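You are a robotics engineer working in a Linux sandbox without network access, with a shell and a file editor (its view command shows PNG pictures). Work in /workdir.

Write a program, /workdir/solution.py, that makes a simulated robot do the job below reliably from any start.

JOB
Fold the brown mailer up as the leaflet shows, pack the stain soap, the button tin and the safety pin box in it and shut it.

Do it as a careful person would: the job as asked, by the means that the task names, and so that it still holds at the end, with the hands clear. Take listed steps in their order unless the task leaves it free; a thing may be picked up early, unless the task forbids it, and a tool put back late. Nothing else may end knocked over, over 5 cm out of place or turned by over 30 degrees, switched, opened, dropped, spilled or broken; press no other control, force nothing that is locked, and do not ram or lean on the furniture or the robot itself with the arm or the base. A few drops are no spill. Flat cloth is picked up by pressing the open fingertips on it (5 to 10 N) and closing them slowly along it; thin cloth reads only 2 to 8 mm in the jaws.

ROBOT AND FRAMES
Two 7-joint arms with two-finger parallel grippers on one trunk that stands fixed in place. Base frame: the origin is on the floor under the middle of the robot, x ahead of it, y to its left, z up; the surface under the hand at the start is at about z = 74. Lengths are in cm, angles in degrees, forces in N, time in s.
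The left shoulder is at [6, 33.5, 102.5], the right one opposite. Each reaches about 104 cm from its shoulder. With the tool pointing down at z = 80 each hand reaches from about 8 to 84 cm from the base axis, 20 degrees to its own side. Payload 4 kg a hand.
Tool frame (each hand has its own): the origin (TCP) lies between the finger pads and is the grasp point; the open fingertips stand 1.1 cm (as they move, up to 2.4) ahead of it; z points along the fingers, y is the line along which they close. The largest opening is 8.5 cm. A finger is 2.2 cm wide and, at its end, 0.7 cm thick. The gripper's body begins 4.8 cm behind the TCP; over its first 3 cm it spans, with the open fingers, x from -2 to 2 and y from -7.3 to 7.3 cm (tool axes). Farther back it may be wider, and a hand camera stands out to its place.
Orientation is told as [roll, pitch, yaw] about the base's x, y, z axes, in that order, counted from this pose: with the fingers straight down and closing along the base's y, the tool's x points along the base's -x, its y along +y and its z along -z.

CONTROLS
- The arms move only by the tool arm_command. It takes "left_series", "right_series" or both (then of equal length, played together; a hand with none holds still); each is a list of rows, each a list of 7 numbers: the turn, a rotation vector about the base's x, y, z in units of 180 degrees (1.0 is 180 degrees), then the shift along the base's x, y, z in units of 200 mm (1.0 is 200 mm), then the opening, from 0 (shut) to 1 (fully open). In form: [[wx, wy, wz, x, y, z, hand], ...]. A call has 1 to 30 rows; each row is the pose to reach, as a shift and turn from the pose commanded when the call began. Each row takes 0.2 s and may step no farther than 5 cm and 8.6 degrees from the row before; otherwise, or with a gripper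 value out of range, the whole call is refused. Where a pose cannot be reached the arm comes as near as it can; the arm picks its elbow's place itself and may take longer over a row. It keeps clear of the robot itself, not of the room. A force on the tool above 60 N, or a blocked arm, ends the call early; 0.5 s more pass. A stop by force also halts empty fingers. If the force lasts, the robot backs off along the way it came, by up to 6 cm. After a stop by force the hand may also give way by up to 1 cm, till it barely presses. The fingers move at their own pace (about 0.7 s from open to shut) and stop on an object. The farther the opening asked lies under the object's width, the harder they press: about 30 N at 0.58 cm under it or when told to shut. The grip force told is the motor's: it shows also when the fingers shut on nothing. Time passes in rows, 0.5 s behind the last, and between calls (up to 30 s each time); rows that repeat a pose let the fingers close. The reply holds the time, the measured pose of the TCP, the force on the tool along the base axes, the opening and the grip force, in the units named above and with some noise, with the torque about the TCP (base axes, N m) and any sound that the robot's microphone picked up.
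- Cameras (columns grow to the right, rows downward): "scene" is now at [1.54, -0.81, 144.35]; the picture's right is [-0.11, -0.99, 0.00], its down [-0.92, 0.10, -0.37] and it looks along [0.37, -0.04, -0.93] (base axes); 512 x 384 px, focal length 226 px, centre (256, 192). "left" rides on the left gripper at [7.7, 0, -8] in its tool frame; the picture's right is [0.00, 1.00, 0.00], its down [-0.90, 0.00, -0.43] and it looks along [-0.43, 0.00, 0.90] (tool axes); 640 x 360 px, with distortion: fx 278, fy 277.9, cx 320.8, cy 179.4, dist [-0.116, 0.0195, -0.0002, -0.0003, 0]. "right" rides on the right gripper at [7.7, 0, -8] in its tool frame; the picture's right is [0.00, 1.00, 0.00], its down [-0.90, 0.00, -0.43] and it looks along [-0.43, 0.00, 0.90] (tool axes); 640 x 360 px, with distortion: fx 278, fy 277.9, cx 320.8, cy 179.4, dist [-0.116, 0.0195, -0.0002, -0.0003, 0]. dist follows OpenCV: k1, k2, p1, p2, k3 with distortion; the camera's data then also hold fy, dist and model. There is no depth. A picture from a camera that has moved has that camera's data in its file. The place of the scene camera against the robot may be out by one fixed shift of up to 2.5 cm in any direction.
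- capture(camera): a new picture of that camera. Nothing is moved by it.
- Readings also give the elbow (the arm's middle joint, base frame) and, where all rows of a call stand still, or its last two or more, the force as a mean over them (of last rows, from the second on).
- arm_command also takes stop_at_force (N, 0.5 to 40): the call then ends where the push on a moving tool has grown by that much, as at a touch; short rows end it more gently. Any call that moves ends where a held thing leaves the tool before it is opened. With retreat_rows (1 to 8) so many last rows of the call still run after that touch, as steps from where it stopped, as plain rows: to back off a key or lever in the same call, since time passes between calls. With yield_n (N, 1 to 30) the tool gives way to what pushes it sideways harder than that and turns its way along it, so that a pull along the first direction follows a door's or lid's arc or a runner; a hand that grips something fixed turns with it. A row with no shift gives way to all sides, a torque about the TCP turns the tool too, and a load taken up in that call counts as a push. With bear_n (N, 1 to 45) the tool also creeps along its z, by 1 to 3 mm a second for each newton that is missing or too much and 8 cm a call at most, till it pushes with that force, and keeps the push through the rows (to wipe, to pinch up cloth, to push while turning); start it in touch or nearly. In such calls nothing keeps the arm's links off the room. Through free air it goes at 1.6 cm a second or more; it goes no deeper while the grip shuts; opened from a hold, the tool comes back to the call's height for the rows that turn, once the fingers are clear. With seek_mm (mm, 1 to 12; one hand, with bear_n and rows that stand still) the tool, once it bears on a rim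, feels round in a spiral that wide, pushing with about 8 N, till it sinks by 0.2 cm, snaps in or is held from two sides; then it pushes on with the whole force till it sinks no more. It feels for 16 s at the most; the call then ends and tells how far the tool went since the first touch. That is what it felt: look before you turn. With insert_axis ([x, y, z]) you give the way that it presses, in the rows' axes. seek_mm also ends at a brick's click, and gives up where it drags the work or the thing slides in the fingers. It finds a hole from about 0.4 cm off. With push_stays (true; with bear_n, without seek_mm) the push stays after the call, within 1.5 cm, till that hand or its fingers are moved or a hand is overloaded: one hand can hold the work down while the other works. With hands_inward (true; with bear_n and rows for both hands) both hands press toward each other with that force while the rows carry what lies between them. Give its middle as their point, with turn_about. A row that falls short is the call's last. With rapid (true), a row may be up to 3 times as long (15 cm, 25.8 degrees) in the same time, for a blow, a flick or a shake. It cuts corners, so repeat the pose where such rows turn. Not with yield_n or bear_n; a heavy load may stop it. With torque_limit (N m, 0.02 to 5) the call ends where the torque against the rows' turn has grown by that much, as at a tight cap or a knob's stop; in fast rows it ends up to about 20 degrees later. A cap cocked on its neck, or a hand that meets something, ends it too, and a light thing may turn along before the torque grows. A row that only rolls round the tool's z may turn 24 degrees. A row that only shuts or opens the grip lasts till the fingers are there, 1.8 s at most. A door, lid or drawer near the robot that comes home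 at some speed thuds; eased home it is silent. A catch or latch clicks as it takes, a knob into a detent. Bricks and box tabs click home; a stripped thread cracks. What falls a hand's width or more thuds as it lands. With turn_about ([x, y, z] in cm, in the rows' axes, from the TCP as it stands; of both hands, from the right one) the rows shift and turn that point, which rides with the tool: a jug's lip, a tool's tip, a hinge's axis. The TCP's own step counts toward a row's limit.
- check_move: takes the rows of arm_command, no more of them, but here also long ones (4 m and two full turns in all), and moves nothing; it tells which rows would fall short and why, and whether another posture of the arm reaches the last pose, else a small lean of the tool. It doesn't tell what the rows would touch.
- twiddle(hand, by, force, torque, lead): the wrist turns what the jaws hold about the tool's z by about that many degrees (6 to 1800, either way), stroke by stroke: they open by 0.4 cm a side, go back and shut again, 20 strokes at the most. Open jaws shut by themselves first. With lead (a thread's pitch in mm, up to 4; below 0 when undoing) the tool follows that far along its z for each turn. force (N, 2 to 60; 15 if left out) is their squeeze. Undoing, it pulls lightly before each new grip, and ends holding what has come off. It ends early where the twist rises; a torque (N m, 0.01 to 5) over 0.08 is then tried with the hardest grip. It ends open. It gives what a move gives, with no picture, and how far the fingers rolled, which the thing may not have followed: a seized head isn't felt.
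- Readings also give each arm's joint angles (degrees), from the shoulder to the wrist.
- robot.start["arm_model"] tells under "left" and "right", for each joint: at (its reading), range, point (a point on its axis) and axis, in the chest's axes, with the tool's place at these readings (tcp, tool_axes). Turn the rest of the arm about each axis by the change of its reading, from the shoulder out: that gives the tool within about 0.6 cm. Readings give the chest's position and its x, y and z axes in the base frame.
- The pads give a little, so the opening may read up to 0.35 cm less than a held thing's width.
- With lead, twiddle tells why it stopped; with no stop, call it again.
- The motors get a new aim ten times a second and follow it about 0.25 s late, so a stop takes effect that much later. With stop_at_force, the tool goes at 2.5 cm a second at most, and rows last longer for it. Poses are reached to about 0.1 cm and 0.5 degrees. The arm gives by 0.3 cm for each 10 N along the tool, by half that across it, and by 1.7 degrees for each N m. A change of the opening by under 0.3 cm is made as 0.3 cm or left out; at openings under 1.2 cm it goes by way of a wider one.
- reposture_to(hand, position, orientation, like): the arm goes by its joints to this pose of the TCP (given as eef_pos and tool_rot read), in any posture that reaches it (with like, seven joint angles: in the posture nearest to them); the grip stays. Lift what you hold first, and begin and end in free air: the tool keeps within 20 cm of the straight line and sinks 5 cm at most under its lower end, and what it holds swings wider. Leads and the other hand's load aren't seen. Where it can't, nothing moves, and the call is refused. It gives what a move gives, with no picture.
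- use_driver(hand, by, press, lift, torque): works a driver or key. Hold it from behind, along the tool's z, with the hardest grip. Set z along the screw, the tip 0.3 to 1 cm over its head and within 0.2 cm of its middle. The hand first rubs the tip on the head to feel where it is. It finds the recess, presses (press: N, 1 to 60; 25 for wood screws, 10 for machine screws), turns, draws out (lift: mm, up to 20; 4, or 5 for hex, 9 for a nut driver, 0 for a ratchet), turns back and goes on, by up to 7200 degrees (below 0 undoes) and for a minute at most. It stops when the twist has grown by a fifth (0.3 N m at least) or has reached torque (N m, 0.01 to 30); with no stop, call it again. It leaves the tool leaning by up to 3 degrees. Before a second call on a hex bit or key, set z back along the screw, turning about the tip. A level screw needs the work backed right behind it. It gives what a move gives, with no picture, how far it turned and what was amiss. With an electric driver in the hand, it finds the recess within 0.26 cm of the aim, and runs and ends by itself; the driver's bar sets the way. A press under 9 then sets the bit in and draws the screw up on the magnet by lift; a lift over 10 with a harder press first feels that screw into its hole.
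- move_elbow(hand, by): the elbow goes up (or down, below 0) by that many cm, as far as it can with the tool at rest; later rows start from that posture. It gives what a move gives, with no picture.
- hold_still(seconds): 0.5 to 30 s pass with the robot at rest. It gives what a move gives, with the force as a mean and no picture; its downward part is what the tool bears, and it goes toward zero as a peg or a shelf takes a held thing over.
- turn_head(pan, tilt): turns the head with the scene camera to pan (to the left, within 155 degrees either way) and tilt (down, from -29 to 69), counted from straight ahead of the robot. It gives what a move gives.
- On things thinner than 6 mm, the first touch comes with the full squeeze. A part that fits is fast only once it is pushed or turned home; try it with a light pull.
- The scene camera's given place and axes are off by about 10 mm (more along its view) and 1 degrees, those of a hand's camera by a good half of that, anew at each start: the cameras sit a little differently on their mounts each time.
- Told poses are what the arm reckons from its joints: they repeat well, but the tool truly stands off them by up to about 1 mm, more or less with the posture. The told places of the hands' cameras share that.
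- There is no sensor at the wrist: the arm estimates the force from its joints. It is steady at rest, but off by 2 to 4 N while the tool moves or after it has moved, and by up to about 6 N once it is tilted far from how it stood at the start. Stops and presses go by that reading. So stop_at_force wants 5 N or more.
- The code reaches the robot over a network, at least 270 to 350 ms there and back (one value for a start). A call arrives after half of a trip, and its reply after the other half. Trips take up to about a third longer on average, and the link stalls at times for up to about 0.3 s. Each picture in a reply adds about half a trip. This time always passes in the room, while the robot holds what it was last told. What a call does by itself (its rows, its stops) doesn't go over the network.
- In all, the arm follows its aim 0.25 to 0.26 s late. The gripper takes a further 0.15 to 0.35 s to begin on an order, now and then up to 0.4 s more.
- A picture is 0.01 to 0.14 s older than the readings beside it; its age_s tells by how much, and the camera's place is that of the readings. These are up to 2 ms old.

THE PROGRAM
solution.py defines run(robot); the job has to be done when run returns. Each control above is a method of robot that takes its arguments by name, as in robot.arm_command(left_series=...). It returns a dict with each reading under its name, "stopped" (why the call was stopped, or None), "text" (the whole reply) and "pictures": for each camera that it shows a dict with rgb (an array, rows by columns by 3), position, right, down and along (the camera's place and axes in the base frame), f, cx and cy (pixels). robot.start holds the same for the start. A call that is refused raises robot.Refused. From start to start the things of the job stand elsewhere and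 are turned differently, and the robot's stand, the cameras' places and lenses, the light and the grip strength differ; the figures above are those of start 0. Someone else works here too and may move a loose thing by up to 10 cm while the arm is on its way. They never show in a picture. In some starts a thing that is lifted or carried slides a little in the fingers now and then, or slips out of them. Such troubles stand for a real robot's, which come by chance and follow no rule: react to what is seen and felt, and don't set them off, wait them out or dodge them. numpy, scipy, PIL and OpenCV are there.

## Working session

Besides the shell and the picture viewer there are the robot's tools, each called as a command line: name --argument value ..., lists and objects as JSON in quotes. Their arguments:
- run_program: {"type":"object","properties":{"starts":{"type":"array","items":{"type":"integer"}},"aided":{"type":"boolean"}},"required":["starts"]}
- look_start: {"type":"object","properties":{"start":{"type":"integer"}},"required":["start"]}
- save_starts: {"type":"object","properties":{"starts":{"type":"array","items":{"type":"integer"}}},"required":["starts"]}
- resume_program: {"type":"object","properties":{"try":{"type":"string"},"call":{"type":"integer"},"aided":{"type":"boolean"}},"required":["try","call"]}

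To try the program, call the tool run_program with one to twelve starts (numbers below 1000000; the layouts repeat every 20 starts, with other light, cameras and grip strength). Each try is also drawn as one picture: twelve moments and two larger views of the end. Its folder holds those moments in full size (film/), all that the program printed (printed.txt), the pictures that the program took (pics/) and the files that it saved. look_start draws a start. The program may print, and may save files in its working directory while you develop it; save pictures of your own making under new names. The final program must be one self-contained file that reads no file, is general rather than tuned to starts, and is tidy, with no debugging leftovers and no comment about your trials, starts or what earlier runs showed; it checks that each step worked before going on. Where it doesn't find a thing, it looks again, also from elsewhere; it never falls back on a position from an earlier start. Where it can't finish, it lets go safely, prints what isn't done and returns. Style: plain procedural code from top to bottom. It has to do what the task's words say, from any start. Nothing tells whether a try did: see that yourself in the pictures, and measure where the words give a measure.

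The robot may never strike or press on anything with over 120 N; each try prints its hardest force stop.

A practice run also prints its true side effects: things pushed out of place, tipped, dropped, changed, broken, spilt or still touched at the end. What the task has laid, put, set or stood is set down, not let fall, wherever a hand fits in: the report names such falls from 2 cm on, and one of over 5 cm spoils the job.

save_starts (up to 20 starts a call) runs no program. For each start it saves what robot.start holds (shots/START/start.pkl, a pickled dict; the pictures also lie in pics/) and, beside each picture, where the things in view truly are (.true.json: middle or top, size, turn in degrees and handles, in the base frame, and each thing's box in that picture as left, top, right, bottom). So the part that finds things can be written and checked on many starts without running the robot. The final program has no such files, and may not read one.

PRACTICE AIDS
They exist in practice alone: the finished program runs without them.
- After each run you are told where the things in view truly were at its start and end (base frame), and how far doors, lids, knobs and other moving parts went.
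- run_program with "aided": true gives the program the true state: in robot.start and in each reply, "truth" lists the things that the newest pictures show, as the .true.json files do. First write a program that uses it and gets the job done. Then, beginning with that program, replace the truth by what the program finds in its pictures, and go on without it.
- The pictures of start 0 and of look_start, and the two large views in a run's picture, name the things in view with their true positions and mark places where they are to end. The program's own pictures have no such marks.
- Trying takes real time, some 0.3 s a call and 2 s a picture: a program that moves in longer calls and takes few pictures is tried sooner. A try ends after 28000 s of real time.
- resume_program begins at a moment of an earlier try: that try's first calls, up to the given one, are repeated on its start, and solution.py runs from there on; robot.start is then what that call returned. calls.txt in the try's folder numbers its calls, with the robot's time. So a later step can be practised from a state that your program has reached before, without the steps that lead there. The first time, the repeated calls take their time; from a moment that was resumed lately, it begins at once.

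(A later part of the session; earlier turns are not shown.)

```bash
cd /workdir; cat src/c_fold.py; cat src/e_run.py
```

```text
# ---------------------------------------------------------------- folding

def slide(x, beside):
    """Drags the mailer by both flat side flaps until it lies square at x."""
    goal = vec(x, best_place(x, beside), 0)

    def fingers(z):
        return {side: upon(0, 13.5 * side, z, lean(8, 14 * side, 90 * side)) for side in NAME}

    for _ in range(4):
        start = vec(model['x'], model['y'], model['yaw'])
        if np.all(abs(goal - start) < (.8, .8, 2.5)):
            return
        ready((90, 5), (-90, 20))
        move({side: [fingers(16)[side], fingers(1.3)[side]] for side in NAME})
        move({side: [fingers(-.45)[side]] for side in NAME}, speed=.5)
        paths = {side: [] for side in NAME}
        for place in np.linspace(start, goal, 12):
            model.update(zip(('x', 'y', 'yaw'), place))
            for side in NAME:
                paths[side].append(fingers(-.45)[side])
        move(paths, speed=.6)
        move({side: [fingers(1.3)[side]] for side in NAME}, speed=.6)
        move({side: [fingers(16)[side]] for side in NAME})
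        rest(LEFT, RIGHT)
        look()
    raise Stuck('the mailer does not slide into place')


def feel_edge(side, rotation, crease, outward, radius):
    """Feels for the table and for a flat flap's free edge with the side of the shut fingers.

    Returns a function for poses on the edge's arc about the crease: at an angle, pressed in by bite,
    and with the fingertips drop below the edge.
    """
    def beside(distance, z):
        return at(*(crease + outward * (distance + PAD_WIDE)), z, rotation)

    go(side, [beside(radius + .9, 14), beside(radius + .9, 1)])
    go(side, [beside(radius + .9, -.25)] * 3, speed=.4)
    floor = fingertip(side)[2] - .04
    if floor > .2:
        raise Stuck('the fingers came down on something')
    go(side, [beside(radius + .9, floor)])
    for depth in (.35, .65, .95, 1.25):
        go(side, [beside(radius - depth, floor)] * 3, speed=.4)
        edge = (fingertip(side)[:2] - crease) @ outward - PAD_WIDE
        if edge - (radius - depth) > .25:
            return lambda angle, bite, drop=0: beside(edge - radius + (radius - bite) * cos(angle),
                                                      floor + max(0, (radius - bite) * sin(angle) - drop))
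    raise Stuck('the edge of the card is not felt')


def first_lift(side, arc, keys):
    """Raises a flat flap by friction on its edge, first a little and then far enough to leave a gap under it."""
    go(side, [arc(0, .3)] * 2 + [arc(angle, .3) for angle in (*range(1, 12), 11)]
       + [arc(9, .15), arc(6, 0), arc(3, -.5), arc(2, -1), arc(0, -1)])
    go(side, [arc(0, -.3)] + [arc(*keys[0])] * 3 + [arc(*key) for key in through(keys, 9)])
    go(side, [arc(20, .3), arc(10, 0), arc(6, -.8), arc(0, -.8)], speed=1)


def fold_front():
    v = -3.5
    ready((180, 15), (0, 15))
    press(LEFT, .5, -2, lean(24, 0, 180), .8, 1.3)
    go(RIGHT, [at(-11, -17, 18, lean(0, 0, 0))])
    if model['front'] < 6:
        arc = feel_edge(RIGHT, lean(0, 0, 0), vec(-5.65, v), vec(-1, 0), 6.25)
        go(RIGHT, [arc(0, 1.3)] * 3 + [arc(angle, 1.3) for angle in range(0, 41, 2)])
        go(RIGHT, [arc(25, .2), arc(15, -.5), arc(5, -.8)])
    else:
        go(RIGHT, [at(-13.8, v, 12, lean(0, 0, 0))])

    def pushing(angle):
        rotation = lean(np.interp(angle, [45, 110], [0, -20]), 0, 0)
        if angle > 80:
            return against(*outside('front', {'front': angle}, -10.45, v), rotation)
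        point = outside('front', {'front': angle}, -11.9 + np.interp(angle, [30, 60], [.5, 0]), v)[0]
        return at(*point, rotation, 0, vec(-PAD_WIDE, 0, -np.clip(point[2] - .2, 0, 1.4)))

    go(RIGHT, [at(-13.8, v, .2, lean(0, 0, 0))] + [pushing(angle) for angle in range(5, 60, 3)]
       + [pushing(angle) for angle in (*range(60, 146, 5), 145)], speed=1)
    go(RIGHT, [pushing(angle) for angle in range(140, 59, -10)] + [at(-11, v, 12, lean(-8, 0, 0)),
                                                                   at(-9, -17, 18, lean(0, 0, 0))])
    rest(RIGHT)
    lift_off(LEFT)
    model['front'] = 73
    look('front')
    return model['front'] > 55


def start_lid():
    """Lifts the tuck's edge off the table and pushes the lid over by it, which starts the back wall's crease."""
    upright, v = lean(0, 0, 0), 0
    ready((60, 0), (-60, 30))
    go(LEFT, [at(24, 4, 20, lean(0, 0, 30))])
    if model['back'] + model['lid'] < 5:
        press(RIGHT, 6.5, -4, lean(5, -15, -60), .6, .9)
        arc = feel_edge(LEFT, upright, vec(11.95, -4), vec(1, 0), 16.65)
        first_lift(LEFT, arc, [(0, .3), (10, .33), (19, .36), (29, .4)])
        go(RIGHT, [raised(now[RIGHT], 10)])
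    go(RIGHT, [at(0, -6, 13, lean(-10, -5, -20), .6)])
    press(RIGHT, 1.5, 0, lean(-28, 0, 0), .6, 1.1, 10)

    def pushing(back):
        folds = {'back': back, 'lid': np.interp(back, [0, 12, 36, 64], [9, 19, 28, 60]), 'tuck': 2 + .05 * back}
        tilt = np.interp(back, [0, 15, 36, 64], [0, 3, 15, 5])
        below = np.interp(sum(folds.values()) + tilt, [80, 100], [2.2, 0])
        point = outside('tuck', folds, 26.4 + below, v, -.05)[0]
        return at(*point, lean(tilt, 0, 0), 0, vec(1.15, 0, -below))

    go(LEFT, [at(31, v, max(fingertip(LEFT)[2], .1), upright), at(31, v, .1, upright)])
    go(LEFT, [at(29.5, v, .1, upright)], speed=.5)
    go(LEFT, [pushing(back) for back in range(0, 65, 2)] + [pushing(back) for back in range(60, 35, -4)]
       + [at(21, v, 17, upright), at(24, v, 21, upright), at(18, 10, 24, lean(0, 0, 60))])
    rest(LEFT)
    go(RIGHT, [raised(now[RIGHT], 10), at(-2, -16, 16, lean(0, -20, 0))])
    rest(RIGHT)
    model.update(back=25, lid=30, tuck=1)
    look('back', 'lid')
    return model['back'] > 15


def push_lid():
    """Pushes the lid forward low on its back, until there is room for a hand behind the back wall."""
    slanted = aim([.5, -.75, .43], [-.8, 0, .6])
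    ready((60, 0), (0, 10))
    press(LEFT, -2.5, -1, lean(-4, -8, 15), .6, 1.0, 21)

    def pushing(back, gap=0):
        return against(*outside('lid', {'back': back, 'lid': 30}, 15.95, -6.8, gap), slanted)

    go(RIGHT, [at(3, -24, 16, lean(0, -20, 0)), at(15, -22, 12, slanted), at(18, -16, 6, slanted), pushing(25, 1.5)]
       + [pushing(back) for back in range(25, 101, 5)])
    go(RIGHT, [pushing(back) for back in range(95, 34, -10)] + [at(15, -18, 9, slanted), at(3, -24, 16, lean(0, -20, 0))])
    rest(RIGHT)
    go(LEFT, [raised(now[LEFT], 20), rest_pose(LEFT, 90)])
    rest(LEFT)
    model.update(back=44, lid=31)
    look('back', 'lid')
    return model['back'] > 33


def fold_back():
    behind = lean(5, 0, 180)

    def pushing(back):
        rotation = lean(np.interp(back, [60, 140], [37, 25]), 0, 180)
        return against(*outside('back', {'back': back}, 10.75, 0), rotation)

    ready((180, 0), (0, 15))
    go(RIGHT, [at(-3, -17, 15, lean(-28, 0, 0), .6)])
    press(RIGHT, -1.5, 0, lean(-28, 0, 0), .6, 1.0, 12)
    go(LEFT, [at(10, 18, 27, behind), at(24, 2, 27, behind), at(24, 0, 5, behind)]
       + [at(u, 0, z, lean(tilt, 0, 180)) for u, z, tilt in ((20, 4.5, 18), (17, 4, 25), (13.5, 3, 32))])
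    go(LEFT, [pushing(back) for back in (*range(40, 147, 5), 147, 147)])
    go(LEFT, [pushing(back) for back in range(140, 55, -10)]
       + [at(17, 0, 4, lean(25, 0, 180)), at(24, 0, 5, behind), at(24, 2, 27, behind), at(10, 18, 27, behind)])
    rest(LEFT)
    go(RIGHT, [raised(now[RIGHT], 12), at(-3, -17, 15, lean(-28, 0, 0))])
    rest(RIGHT)
    model.update(back=68, lid=-4)
    look('back', 'lid')
    return model['back'] > 57


def hold_floor(side):
    if side == LEFT:
        press(LEFT, -.5, 5.5, lean(-3, 10, 270), .25, 1.2, 16)
    else:
        press(RIGHT, -1, -3, lean(0, -10, 0), .4, 1.2, 18)


def fold_ears(side):
    ready(*(((125, -10), (0, 15)) if side == LEFT else ((270, 10), (-125, 40))))
    hold_floor(-side)
    names = ('front ear', side), ('back ear', side)
    for end, name in zip((-1, 1), names):
        if model[name] > 55:
            continue
        rotation = lean(-5 * end, 45 * side, 125 * side)

        def pushing(angle, gap=0):
            return against(*outside(name, {'front': 73, 'back': 73, name: angle}, 7.8 * end, 12.7 * side, gap), rotation)

        go(side, [at(10.5 * end, 20 * side, 10, rotation), at(10.5 * end, 18 * side, 3, rotation), pushing(0, 3)]
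           + [pushing(angle) for angle in (*range(0, 147, 7), 147)])
        go(side, [pushing(angle) for angle in range(140, 59, -20)]
           + [at(3 * end, 17 * side, 4, rotation), at(3 * end, 20 * side, 10, rotation)])
        model[name] = 77
    rest(side)
    lift_off(-side)
    look(*names)
    return min(model[name] for name in names) > 55


def flap_point(side, outer, top, inner, u, distance):
    """The underside of a side flap, distance from the inner wall's crease."""
    folds = {('outer', side): outer, ('top', side): top, ('inner', side): inner}
    return outside(('inner', side), folds, u, (16.3 + distance) * side)


def raise_side(side):
    """Lifts a side flap by its edge, which creases its top, and then pushes its outer wall up from below."""
    upright, slanted = lean(0, 0, 90 * side), lean(0, 48 * side, 90 * side)
    names = ('outer', side), ('top', side), ('inner', side)

    def spot(outer, roll, distance):
        return flap_point(side, outer, roll - min(15, roll / 2), min(15, roll / 2), 0, distance)

    def on_edge(outer, roll):
        point = spot(outer, roll, 6.15)[0]
        point -= .3 * unit(point - vec(0, 9.3 * side, 0))
        return at(0, point[1] + PAD_WIDE * side, max(.15, point[2] - .8), upright)

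    def on_face(outer, roll, distance=2):
        return against(*spot(outer, roll, distance), slanted)

    ready(*(((90, -10), (0, 15)) if side == LEFT else ((270, 10), (-90, 40))))
    hold_floor(-side)
    if sum(model[name] for name in names) < 25:
        arc = feel_edge(side, upright, vec(0, 9.3 * side), vec(0, side), 13.15)
        first_lift(side, arc, [(0, .28), (10, .3), (19, .42), (28, .72)])
        go(side, [on_edge(0, 8)] * 2 + [on_edge(*key) for key in through([(0, 8), (10, 20), (15, 32), (12, 55), (6, 88)], 5)]
           + [on_edge(2, 70), on_edge(0, 50), at(0, 23.5 * side, 4, upright)])
    else:
        go(side, [at(0, 24 * side, 14, upright), at(0, 24 * side, 4, upright)])
    go(side, [upon(0, v * side, z, lean(0, tilt * side, 90 * side)) for v, z, tilt in
              ((22.8, .6, 15), (21.2, .15, 32), (19.3, .15, 45), (18, .15, 48))], speed=1.5)
    go(side, [on_face(*key) for key in through([(3, 42, 2.2), (25, 50, 2), (55, 55, 2), (84, 60, 2)], 6)]
       + [on_face(70, 55), on_face(55, 48), on_face(35, 40), at(0, 22 * side, 10, slanted), at(0, 22 * side, 19, upright)])
    rest(side)
    lift_off(-side)
    model.update(zip(names, (42, 40, 5)))
    look(*names[:2])
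    return model[names[0]] > 25 and model[names[1]] + model[names[2]] > 25


def squeeze_ears(side):
    """Pulls the front and back walls upright by closing the fingers on the slanted corners of their ears."""
    def pose(angle, height):
        u = 5.65 + 5.2 * cos(angle) - 3.9 * sin(angle)
        z = .15 + 5.2 * sin(angle) + 3.9 * cos(angle) + height
        v = np.interp(angle, [66, 80], [9.8, 9.1]) * side
        return at(0, v, z, lean(0, 0, 270 * side), 2 * (u - PAD_THICK) / STROKE)

    go(side, [pose(66, 10), pose(66, 1), pose(66, 1)])
    go(side, [pose(66, -.25)] * 2, speed=.3)
    for angle in (72, 78, 84, 90, 95, 89.5):
        go(side, [pose(angle, -.3)] * 4)


def wall_tool(side, roll=0):
    """The tool's turn for pinching a side wall, its camera clear of the lid."""
    upright = compose(0, -15, 180) if side == LEFT else compose(0, 0, 0)
    return box_axes() @ turn([1, 0, 0], -side * roll) @ upright


def on_wall(side, z, width, roll=0):
    """The fingers on either side of a side wall, the outer one where the upright wall belongs."""
    return at(-.5 if side == LEFT else 0, (9.45 - max(width, .9) / 2) * side, z, wall_tool(side, roll), width / STROKE)


def roll_inner(side):
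    """Rolls the inner wall over the ears and pinches it to the outer wall. Returns the double wall's thickness."""
    u = -.5 if side == LEFT else 0

    def inner_finger(point, roll, width, offset):
        position, rotation, opening = at(*point, wall_tool(side, roll), width / STROKE)
        across = rotation[:, 1] * np.sign(rotation[:, 1] @ box_axes()[:, 1] * side)
        return [position + across * (width / 2 + offset), rotation, opening]

    def pushing(outer, fold, distance, roll, offset):
        return inner_finger(flap_point(side, outer, fold / 2, fold / 2, u, distance)[0], roll, 7, offset)

    def clasping(outer, fold, height):
        inside = flap_point(side, outer, fold / 2, fold / 2, u, 4.5)[0]
        span = outside(('outer', side), {('outer', side): outer}, u, (9.3 + height) * side)[0] - inside
        return inner_finger(inside, np.degrees(np.arctan2(-span[2], span[1] * side)), np.linalg.norm(span), 0)

    go(side, [inner_finger(vec(u, 20 * side, 17), 45, 7, .65), inner_finger(vec(u, 18 * side, 9), 45, 7, .65)])
    go(side, [pushing(45, 55, 3.8, 45, .65), pushing(52, 75, 4, 38, .65)], speed=1)
    go(side, [pushing(58, 90, 4.1, 32, .3), pushing(65, 100, 4.3, 30, 0)], speed=1)
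    for key in ((75, 108, 3.4), (86, 115, 3), (90, 128, 2.5), (90, 140, 2.2), (90, 160, 2)):
        go(side, [clasping(*key)] * 3, speed=1)
        if reading(side, 'wrist_force')[2] > 16:
            raise Stuck('the inner wall jams')
    for z, width in ((1.1, 3.2), (1.1, 2.4), (1.25, 1.6), (1.4, .85), (1.4, 0)):
        go(side, [on_wall(side, z, width)] * 4)
    for _ in range(3):
        if reading(side, 'gripper_width') < 1.05:
            break
        go(side, [on_wall(side, 1.4, 0, roll) for roll in (6, -6, 6, 0, 0)])
    thickness = float(reading(side, 'gripper_width'))
    go(side, [on_wall(side, 1.4, 3)] * 5)
    return thickness


def seat_wall(side):
    """Presses on a double wall's top, which clicks its tabs into the floor's slots."""
    def above(z):
        return at(-1.5, 8.9 * side, z, lean(0, 0, 270 if side == LEFT else -90))

    go(side, [on_wall(side, 9, 3), above(9)] + [above(8)] * 3)
    go(side, [above(5.5)] * 3, speed=.5)
    go(side, [above(9), at(-3, 14 * side, 20, now[side][1])])


def roll_side(side):
    if side == RIGHT:
        ready((270, 10), (0, 30))
        squeeze_ears(LEFT)
    else:
        ready((180, -25), (0, 15))
        go(RIGHT, [at(-2, -20, 18, lean(0, 0, 0), .35), on_wall(RIGHT, 10, 3), on_wall(RIGHT, 2, 3)] + [on_wall(RIGHT, 2, 0)] * 5)
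        go(LEFT, [at(-2, 22, 22, lean(-10, 15, 180), .8)])
    thickness = roll_inner(side)
    go(-side, [[now[-side][0] + vec(0, 0, 1), None, .35]] * 4)
    lift_off(-side, 12)
    seat_wall(side)
    rest(side)
    model.update({'front': 88, 'back': 88, ('outer', side): 89, ('top', side): 88, ('inner', side): 92,
                  ('front ear', side): 90, ('back ear', side): 90})
    look(('outer', side))
    return thickness < 1.2 and model['outer', side] > 80


def hold_front(side):
    """Pinches the front wall."""
    rotation = lean(0, 8 * side, 270 * side)
    go(side, [at(-5.75, 4 * side, 13, rotation, .3), at(-5.75, 4 * side, 3.2, rotation, .3)])
    if not .03 < grip(side, 0) < .6:
        raise Stuck('the front wall is not in the fingers')


def release_front(side):
    grip(side, 2.5)
    go(side, [drawn_back(now[side], 12)])
    rest(side)


def bring_tray(x):
    """Slides the folded tray, by its front wall, to where both hands reach it well."""
    goal = vec(x, best_place(x, (-14, 30)), 0)
    if np.any(abs(goal - vec(model['x'], model['y'], model['yaw'])) > (2.5, 2.5, 5)):
        ready((270, 10), (-240, 10))
        hold_front(LEFT)
        model.update(zip(('x', 'y', 'yaw'), goal))
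        go(LEFT, [at(-5.75, 4, 3.2, lean(0, 8, 270))], speed=1)
        release_front(LEFT)
        look()


def bend_tuck():
    """Pinches the tuck from the side and rolls it over."""
    def pinching(angle, opening, out=0):
        rotation, shift = panel_frames({'back': 89, 'lid': -4, 'tuck': angle})['tuck']
        return at(*(rotation @ vec(26.5, -5.6 - out, CARD / 2) + shift), aim([0, -1, 0], -rotation[:, 0]), opening)

    start = max(model['tuck'], 0)
    ready((270, 10), (0, 10))
    hold_front(LEFT)
    go(RIGHT, [pinching(start, .4, 16)])
    go(RIGHT, [pinching(start, .4, 10), pinching(start, .4)])
    grip(RIGHT, 0)
    go(RIGHT, [pinching(angle, 0) for angle in (*np.linspace(start, 142, 28), 142, *np.linspace(142, 72, 10))])
    go(RIGHT, [pinching(72, .25)] * 4 + [pinching(72, .25, 12), at(0, -22, 22, lean(0, 0, 0), .4)])
    rest(RIGHT)
    release_front(LEFT)
    model['tuck'] = 72
    look('tuck')
    return model['tuck'] > 50


def bend_wing(side):
    name, rotation = ('wing', side), lean(-5, 48 * side, 125 * side)

    def pushing(angle, gap=0):
        folds = {'back': 89, 'lid': np.interp(angle, [0, 25, 90, 147], [-4, 8, -3, -12]), name: angle}
        return against(*outside(name, folds, 15.25, 11.6 * side, gap), rotation)

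    ready(*(((125, 5), (-270, 15)) if side == LEFT else ((270, 10), (-125, 5))))
    hold_front(-side)
    go(side, [at(9.5, 23 * side, 19, rotation)])
    go(side, [at(9.5, 21 * side, 17, rotation), at(9.5, 17 * side, 11, rotation), pushing(0, 2)]
       + [pushing(angle) for angle in (*range(0, 148, 7), 147)])
    now['reply'] = now['robot'].hold_still(seconds=8)
    go(side, [pushing(angle) for angle in range(140, 59, -20)] + [at(2, 17 * side, 11, rotation), at(2, 21 * side, 17, rotation)])
    rest(side)
    release_front(-side)
    model[name] = 82
    look(name)
    return model[name] > 66


# ---------------------------------------------------------------- the job

def let_go():
    """Opens the fingers a little and draws both hands back and up, out of the work."""
    for side in NAME:
        now[side] = [*measured(side), min(1, float(reading(side, 'gripper_width')) / STROKE + .2)]
        try:
            go(side, [now[side]] * 4)
            height = fingertip(side)[2]
            if height < 18:
                go(side, [drawn_back(now[side], 6)], speed=2)
                go(side, [raised(now[side], max(0, 20 - fingertip(side)[2]))])
        except Stuck:
            pass


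def attempt(task, step, *arguments):
    """Runs a step until its own check passes."""
    now['task'] = task
    for _ in range(3):
        try:
            if step(*arguments) is not False:
                return
        except Stuck as trouble:
            print(f'{task}: {trouble}')
            let_go()
            rest(LEFT, RIGHT)
            look()
    raise Stuck('it failed three times')


def begin(robot):
    now.clear()
    now.update(robot=robot, reply=robot.start, task='finding the mailer')
    model.clear()
    model.update(dict.fromkeys(PANELS, 0), x=40, y=15, yaw=0)
    for side in NAME:
        now[side] = [*measured(side), 1]


def steps():
    edge = now['edge']
    work = min(43, edge + 20)
    return [('squaring the blank', slide, edge + 15, (0,)),
            ('folding the front wall', fold_front),
            ('pulling the blank forward', slide, max(edge + 9.5, 30.5), (0,)),
            ('lifting the lid', start_lid),
            ('raising the lid', push_lid),
            ('folding the back wall', fold_back),
            ('pushing the blank back', slide, work, (-25.5, 36)),
            ('folding the left ears', fold_ears, LEFT),
            ('folding the right ears', fold_ears, RIGHT),
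            ('raising the right wall', raise_side, RIGHT),
            ('raising the left wall', raise_side, LEFT),
            ('rolling the right wall', roll_side, RIGHT),
            ('rolling the left wall', roll_side, LEFT),
            ('moving the tray', bring_tray, work),
            ('bending the tuck', bend_tuck),
            ('bending the right wing', bend_wing, RIGHT),
            ('bending the left wing', bend_wing, LEFT)]


def run(robot):
    begin(robot)
    try:
        survey()
        for step in steps():
            attempt(*step)
    except (Stuck, robot.Refused) as trouble:
        let_go()
        print(f"Not done, from {now['task']} on: {trouble}")
```

```bash
cd /workdir; cat dev/mock.py; cat dev/mock_more.py; cat dev/ed.py
```

```text
import sys,pickle,re,numpy as np,cv2,collections
from scipy.spatial.transform import Rotation as Rot
sys.path.insert(0,'/workdir')
from dev.kin import fkj,track
np.set_printoptions(precision=1,suppress=True,linewidth=200)
L=pickle.load(open('/workdir/dev/lay.pkl','rb'))
src=open('/workdir/sol.py').read()
G={}; exec(src,G); now,model,NAME=G['now'],G['model'],G['NAME']
def boxd(Q,lo,hi):
    d=np.maximum(np.array(lo)-Q,Q-np.array(hi)); return np.linalg.norm(np.maximum(d,0),axis=1)+np.minimum(d.max(1),0)
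def hand_pts(o):
    w=o*4.25; s=2.37-G['finger_length'](o); ky=np.interp(o,[0,.5,1],[6.3,6.8,7]); ks=np.interp(o,[0,.5,1],[8.7,10,11.2]); P=[]
    for a in(1,-1):
        for b in(1,-1):
            P+=[(a*1.05,b*(w+.65),s),(a*1.25,b*(w+3.05),s+4.9),(a*1.9,b*ky,ks)]
            P+=[(9.7,a*1.7,12.35+b*1.65),(-5.5,a*2.5,12.5+b*1.85),(7.8,a*4.7,17.7+b*1.7)]
    P+=[(4.7*np.cos(t),4.7*np.sin(t),z) for t in np.arange(8)*np.pi/4 for z in(17,22,27,33)]
    P=np.array(P); P[:,2]=2.37-P[:,2]; return P
def hand_d(X,p,R,o,fingers=True):
    Q=(X-p)@R; Q[:,2]=2.37-Q[:,2]; w=o*4.25; r=np.hypot(Q[:,0],Q[:,1]); ky=np.interp(o,[0,.5,1],[6.3,6.8,7]); ks=np.interp(o,[0,.5,1],[8.7,10,11.2])
    cyl=lambda rad,a,b:(lambda d:np.linalg.norm(np.maximum(d,0),axis=1)+np.minimum(d.max(1),0))(np.c_[r-rad,np.maximum(a-Q[:,2],Q[:,2]-b)])
    D={'knuckle':boxd(Q,(-1.9,-ky,ks-.8),(1.9,ky,ks+1)),'body':cyl(3.8,10.4,16),'cam':boxd(Q,(3,-1.7,10.7),(9.7,1.7,14)),'box':boxd(Q,(-5.5,-2.5,10.7),(-3,2.5,14.4)),'bar':boxd(Q,(3,-4.7,16),(7.8,4.7,19.5)),'wrist':cyl(4.7,16,36)}
    if fingers: D['finger']=boxd(Q,(-1.25,-w-3,3.5),(1.25,w+3,7.5))
    k=min(D,key=lambda k:D[k].min()); return D[k].min(),k,D[k].argmin()
class Robot:
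    class Refused(Exception): pass
    def __init__(s,n):
        s.start=pickle.load(open(f'/workdir/shots/{n}/start.pkl','rb')); s.l=L[n]; s.rows=0; s.calls=0
        s.q={h:np.array(s.start[h+'_joint angles']) for h in NAME.values()}
        s.c={h:[np.array(s.start[h+'_eef_pos']),Rot.from_euler('xyz',s.start[h+'_tool_rot'],degrees=True).as_matrix()@G['DOWN'],1] for h in s.q}
        s.P={h:fkj(h,s.q[h])[2] for h in s.q}; s.w=collections.defaultdict(dict); s.cloud=None
    def note(s,k,v,info=''):
        d=s.w[now['task']]
        if k not in d or v<d[k][0]: d[k]=(v,info)
    def reply(s):
        r={'stopped':None,'text':'','chest position':[0,0,102.49]}
        for h,(p,R,o) in s.c.items():
            r.update({h+'_eef_pos':p,h+'_tool_rot':Rot.from_matrix(R@G['DOWN']).as_euler('xyz',degrees=True),h+'_gripper_width':max(o*8.5,.3),h+'_wrist_force':[0,0,0],h+'_joint angles':s.q[h],h+'_gripper_force':0})
        return r
    def check(s,h):
        q=s.q[h]; P=s.P[h]; p,R,o=s.c[h]; E,Y=s.l['E'],s.l['Yr']; H=h[0].upper()
        t=G['box_axes']().T@(p+R[:,2]*2.3-G['box_origin']()); i=f"tip{t.round(0)} q{q.round(0)}"
        s.note(H+'q7',(175-abs(q[6]))/2,i); s.note(H+'q6lo',q[5]/3,i); s.note(H+'q6hi',(117-q[5])/2,i); s.note(H+'q4',min(145-q[3],q[3]-15)/1.5,i); s.note(H+'q2',(126-abs(q[1]))/2,i); s.note(H+'q135',(175-abs(q[[0,2,4]]).max())/2,i)
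        s.note(H+'ik',3 if np.linalg.norm(fkj(h,q)[0]-p)<.3 else -9,i)
        X=hand_pts(o)@R.T+p; A=np.vstack([np.linspace(P[3],P[5],6)]); 
        def room(X):
            lf=np.maximum((E+35.3+np.clip(X[:,2]-74,0,28)*.43-X[:,0])*.92,np.maximum(Y+73-X[:,1],X[:,2]-102))
            g=s.l['T']; b=g.get('goods board') or dict(centre=g['stain soap']['centre'],yaw=g['button tin']['yaw'])
            Q=(X-[*b['centre'][:2],74])@G['turn']([0,0,1],b['yaw'])
            return {'leaflet':lf,'basket':np.maximum(Y+96-X[:,1],X[:,2]-84),'backwall':E+52-X[:,0],'leftwall':Y+121-X[:,1],'rightwall':X[:,1]-Y+34,'shelf':np.maximum(148-X[:,2],E+17-X[:,0]),
                    **({'board':np.minimum(boxd(Q,(-7,-14,0),(7,14,.9)),boxd(Q,(-3.3,-11.5,0),(3.3,11.5,2.6)))+1} if 'pack' not in now['task'] else {})}
        for k,d in room(X).items(): s.note(H+k,d.min(),i)
        for k,d in room(A).items(): s.note(H+'arm'+k,d.min()-6.5,i)
        s.note(H+'armtable',A[:,2].min()-74-6.5,i)
        g='left' if h=='right' else 'right'
        d,k,_=hand_d(X,*s.c[g]); s.note('hands',d,H+' to '+k+' '+i)
        B=np.linspace(s.P[g][3],s.P[g][5],6); s.note('arms',np.linalg.norm(A[:,None]-B,axis=2).min()-11,i); s.note('armhand',np.linalg.norm(X[:,None]-B,axis=2).min()-5.5,i)
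        key=tuple(model.values())
        if s.cloud is None or s.cloud[0]!=key: s.cloud=key,G['outline_points'](model)[0],[n for n in G['PANELS'] for _ in G['SAMPLES'][n][0]]
        d,k,j=hand_d(s.cloud[1],p,R,o,False); s.note(H+'card',d+1.5,f'{k}-{s.cloud[2][j]} '+i)
    def arm_command(s,left_series=None,right_series=None,**kw):
        ser={h:x for h,x in(('left',left_series),('right',right_series)) if x}; c0={h:list(s.c[h]) for h in ser}; s.calls+=1
        assert len({len(x) for x in ser.values()})==1
        for k in range(len(next(iter(ser.values())))):
            s.rows+=1
            for h,x in ser.items():
                r=np.array(x[k]); p=c0[h][0]+r[3:6]*20; R=Rot.from_rotvec(r[:3]*np.pi).as_matrix()@c0[h][1]
                assert np.linalg.norm(p-s.c[h][0])<5 and np.degrees(Rot.from_matrix(R@s.c[h][1].T).magnitude())<8.6
                s.c[h]=[p,R,r[6]]; s.q[h],s.P[h]=track(h,s.q[h],p,R)
            if k%2 or k==len(x)-1:
                for h in ser: s.check(h)
        return s.reply()
    def reposture_to(s,hand,position,orientation,like):
        s.note(hand[0].upper()+'swing',(75-abs(np.array(like)-s.q[hand]).max())/5,f'{s.q[hand].round()}->{np.round(like)}')
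        s.q[hand],s.P[hand]=track(hand,like,*s.c[hand][:2]); s.check(hand); return s.reply()
    def hold_still(s,seconds): return s.reply()
    def move_elbow(s,**k): return s.reply()
def trial(n):
    r=Robot(n); l=L[n]; T=l['T']; b=T['brown mailer']
    def find_blank(v): model.update(x=b['centre'][0],y=b['centre'][1],yaw=b['yaw']+90)
    def map_table(v):
        X,Y=np.meshgrid(G['MAP_X']-l['E'],G['MAP_Y']-l['Yr'],indexing='ij'); g=T.get('goods board') or dict(centre=T['stain soap']['centre'],yaw=T['button tin']['yaw'])
        Q=np.stack([X+l['E']-g['centre'][0],Y+l['Yr']-g['centre'][1],X*0],2)@G['turn']([0,0,1],g['yaw'])
        free=(X<50)&(Y>0)&(Y<96)&~((X>35)&(Y>73))&~((abs(Q[...,0])<7)&(abs(Q[...,1])<14))
        now['edge']=l['E']; now['room']=cv2.distanceTransform(free.astype(np.uint8),cv2.DIST_L2,5)/2
    def look(*a):
        X=G['outline_points'](model)[0]; r.note('room',G['sample'](now['room'],G['map_cells'](X[X[:,2]<78])[None]).min()+1,f"{model['x']:.0f} {model['y']:.1f}")
    def feel_edge(side,rotation,crease,outward,radius):
        beside=lambda d,z:G['at'](*(crease+outward*(d+1.05)),z,rotation)
        G['go'](side,[beside(radius+.9,14),beside(radius+.9,0)])
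        return lambda a,b,d=0:beside((radius-b)*G['cos'](a),max(0,(radius-b)*G['sin'](a)-d))
    G.update(find_blank=find_blank,map_table=map_table,look=look,feel_edge=feel_edge,take_view=lambda s:None,prepare=lambda *a:None,fit=lambda *a:(dict(model),1),locate=lambda *a:True)
    exec(open('/workdir/dev/mock_more.py').read(),dict(G=G,r=r,T=T,np=np,now=now,model=model))
    G['run'](r); return n,dict(r.w),r.rows,r.calls
if __name__=='__main__':
    from multiprocessing import Pool
    ns=[int(a) for a in sys.argv[2:]] or range(20); res=Pool(2).map(trial,ns); print('rows',res[0][2:])
    for task in max((r[1] for r in res),key=len):
        if not re.search(sys.argv[1],task): continue
        bad=collections.defaultdict(list)
        for n,w,_,_ in res:
            for k,(v,i) in w.get(task,{}).items():
                if v<2: bad[k].append((round(v,1),n,i))
        for k,b in bad.items(): b.sort(); print(f'{task[:22]:22} {k} {b[0][0]} #{b[0][1]} x{len(b)} {re.sub(r"[.] *| +"," ",b[0][2])}')

import re
A,B,C,D,E=['/workdir/src/'+n for n in('a_base.py','b_see.py','c_fold.py','d_pack.py','e_run.py')]
def sub(f,a,b,n=1):
    s=open(f).read(); assert s.count(a)==n,(f,a,s.count(a)); open(f,'w').write(s.replace(a,b))
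def fn(f,name,new):
    """replace top-level function"""
    s=open(f).read(); m=re.search(r'^def '+name+r'\(.*?(?=^\S|\Z)(?<=\n)',s[:],re.S|re.M)
    i=s.index('def '+name+'(') if s.startswith('def '+name+'(') else s.index('\ndef '+name+'(')+1
    m=re.compile(r'\n(?=\S)').search(s,i); j=m.end() if m else len(s)
    open(f,'w').write(s[:i]+(new.strip('\n')+'\n'+('\n\n' if m else '') if new.strip() else '')+s[j:])
```

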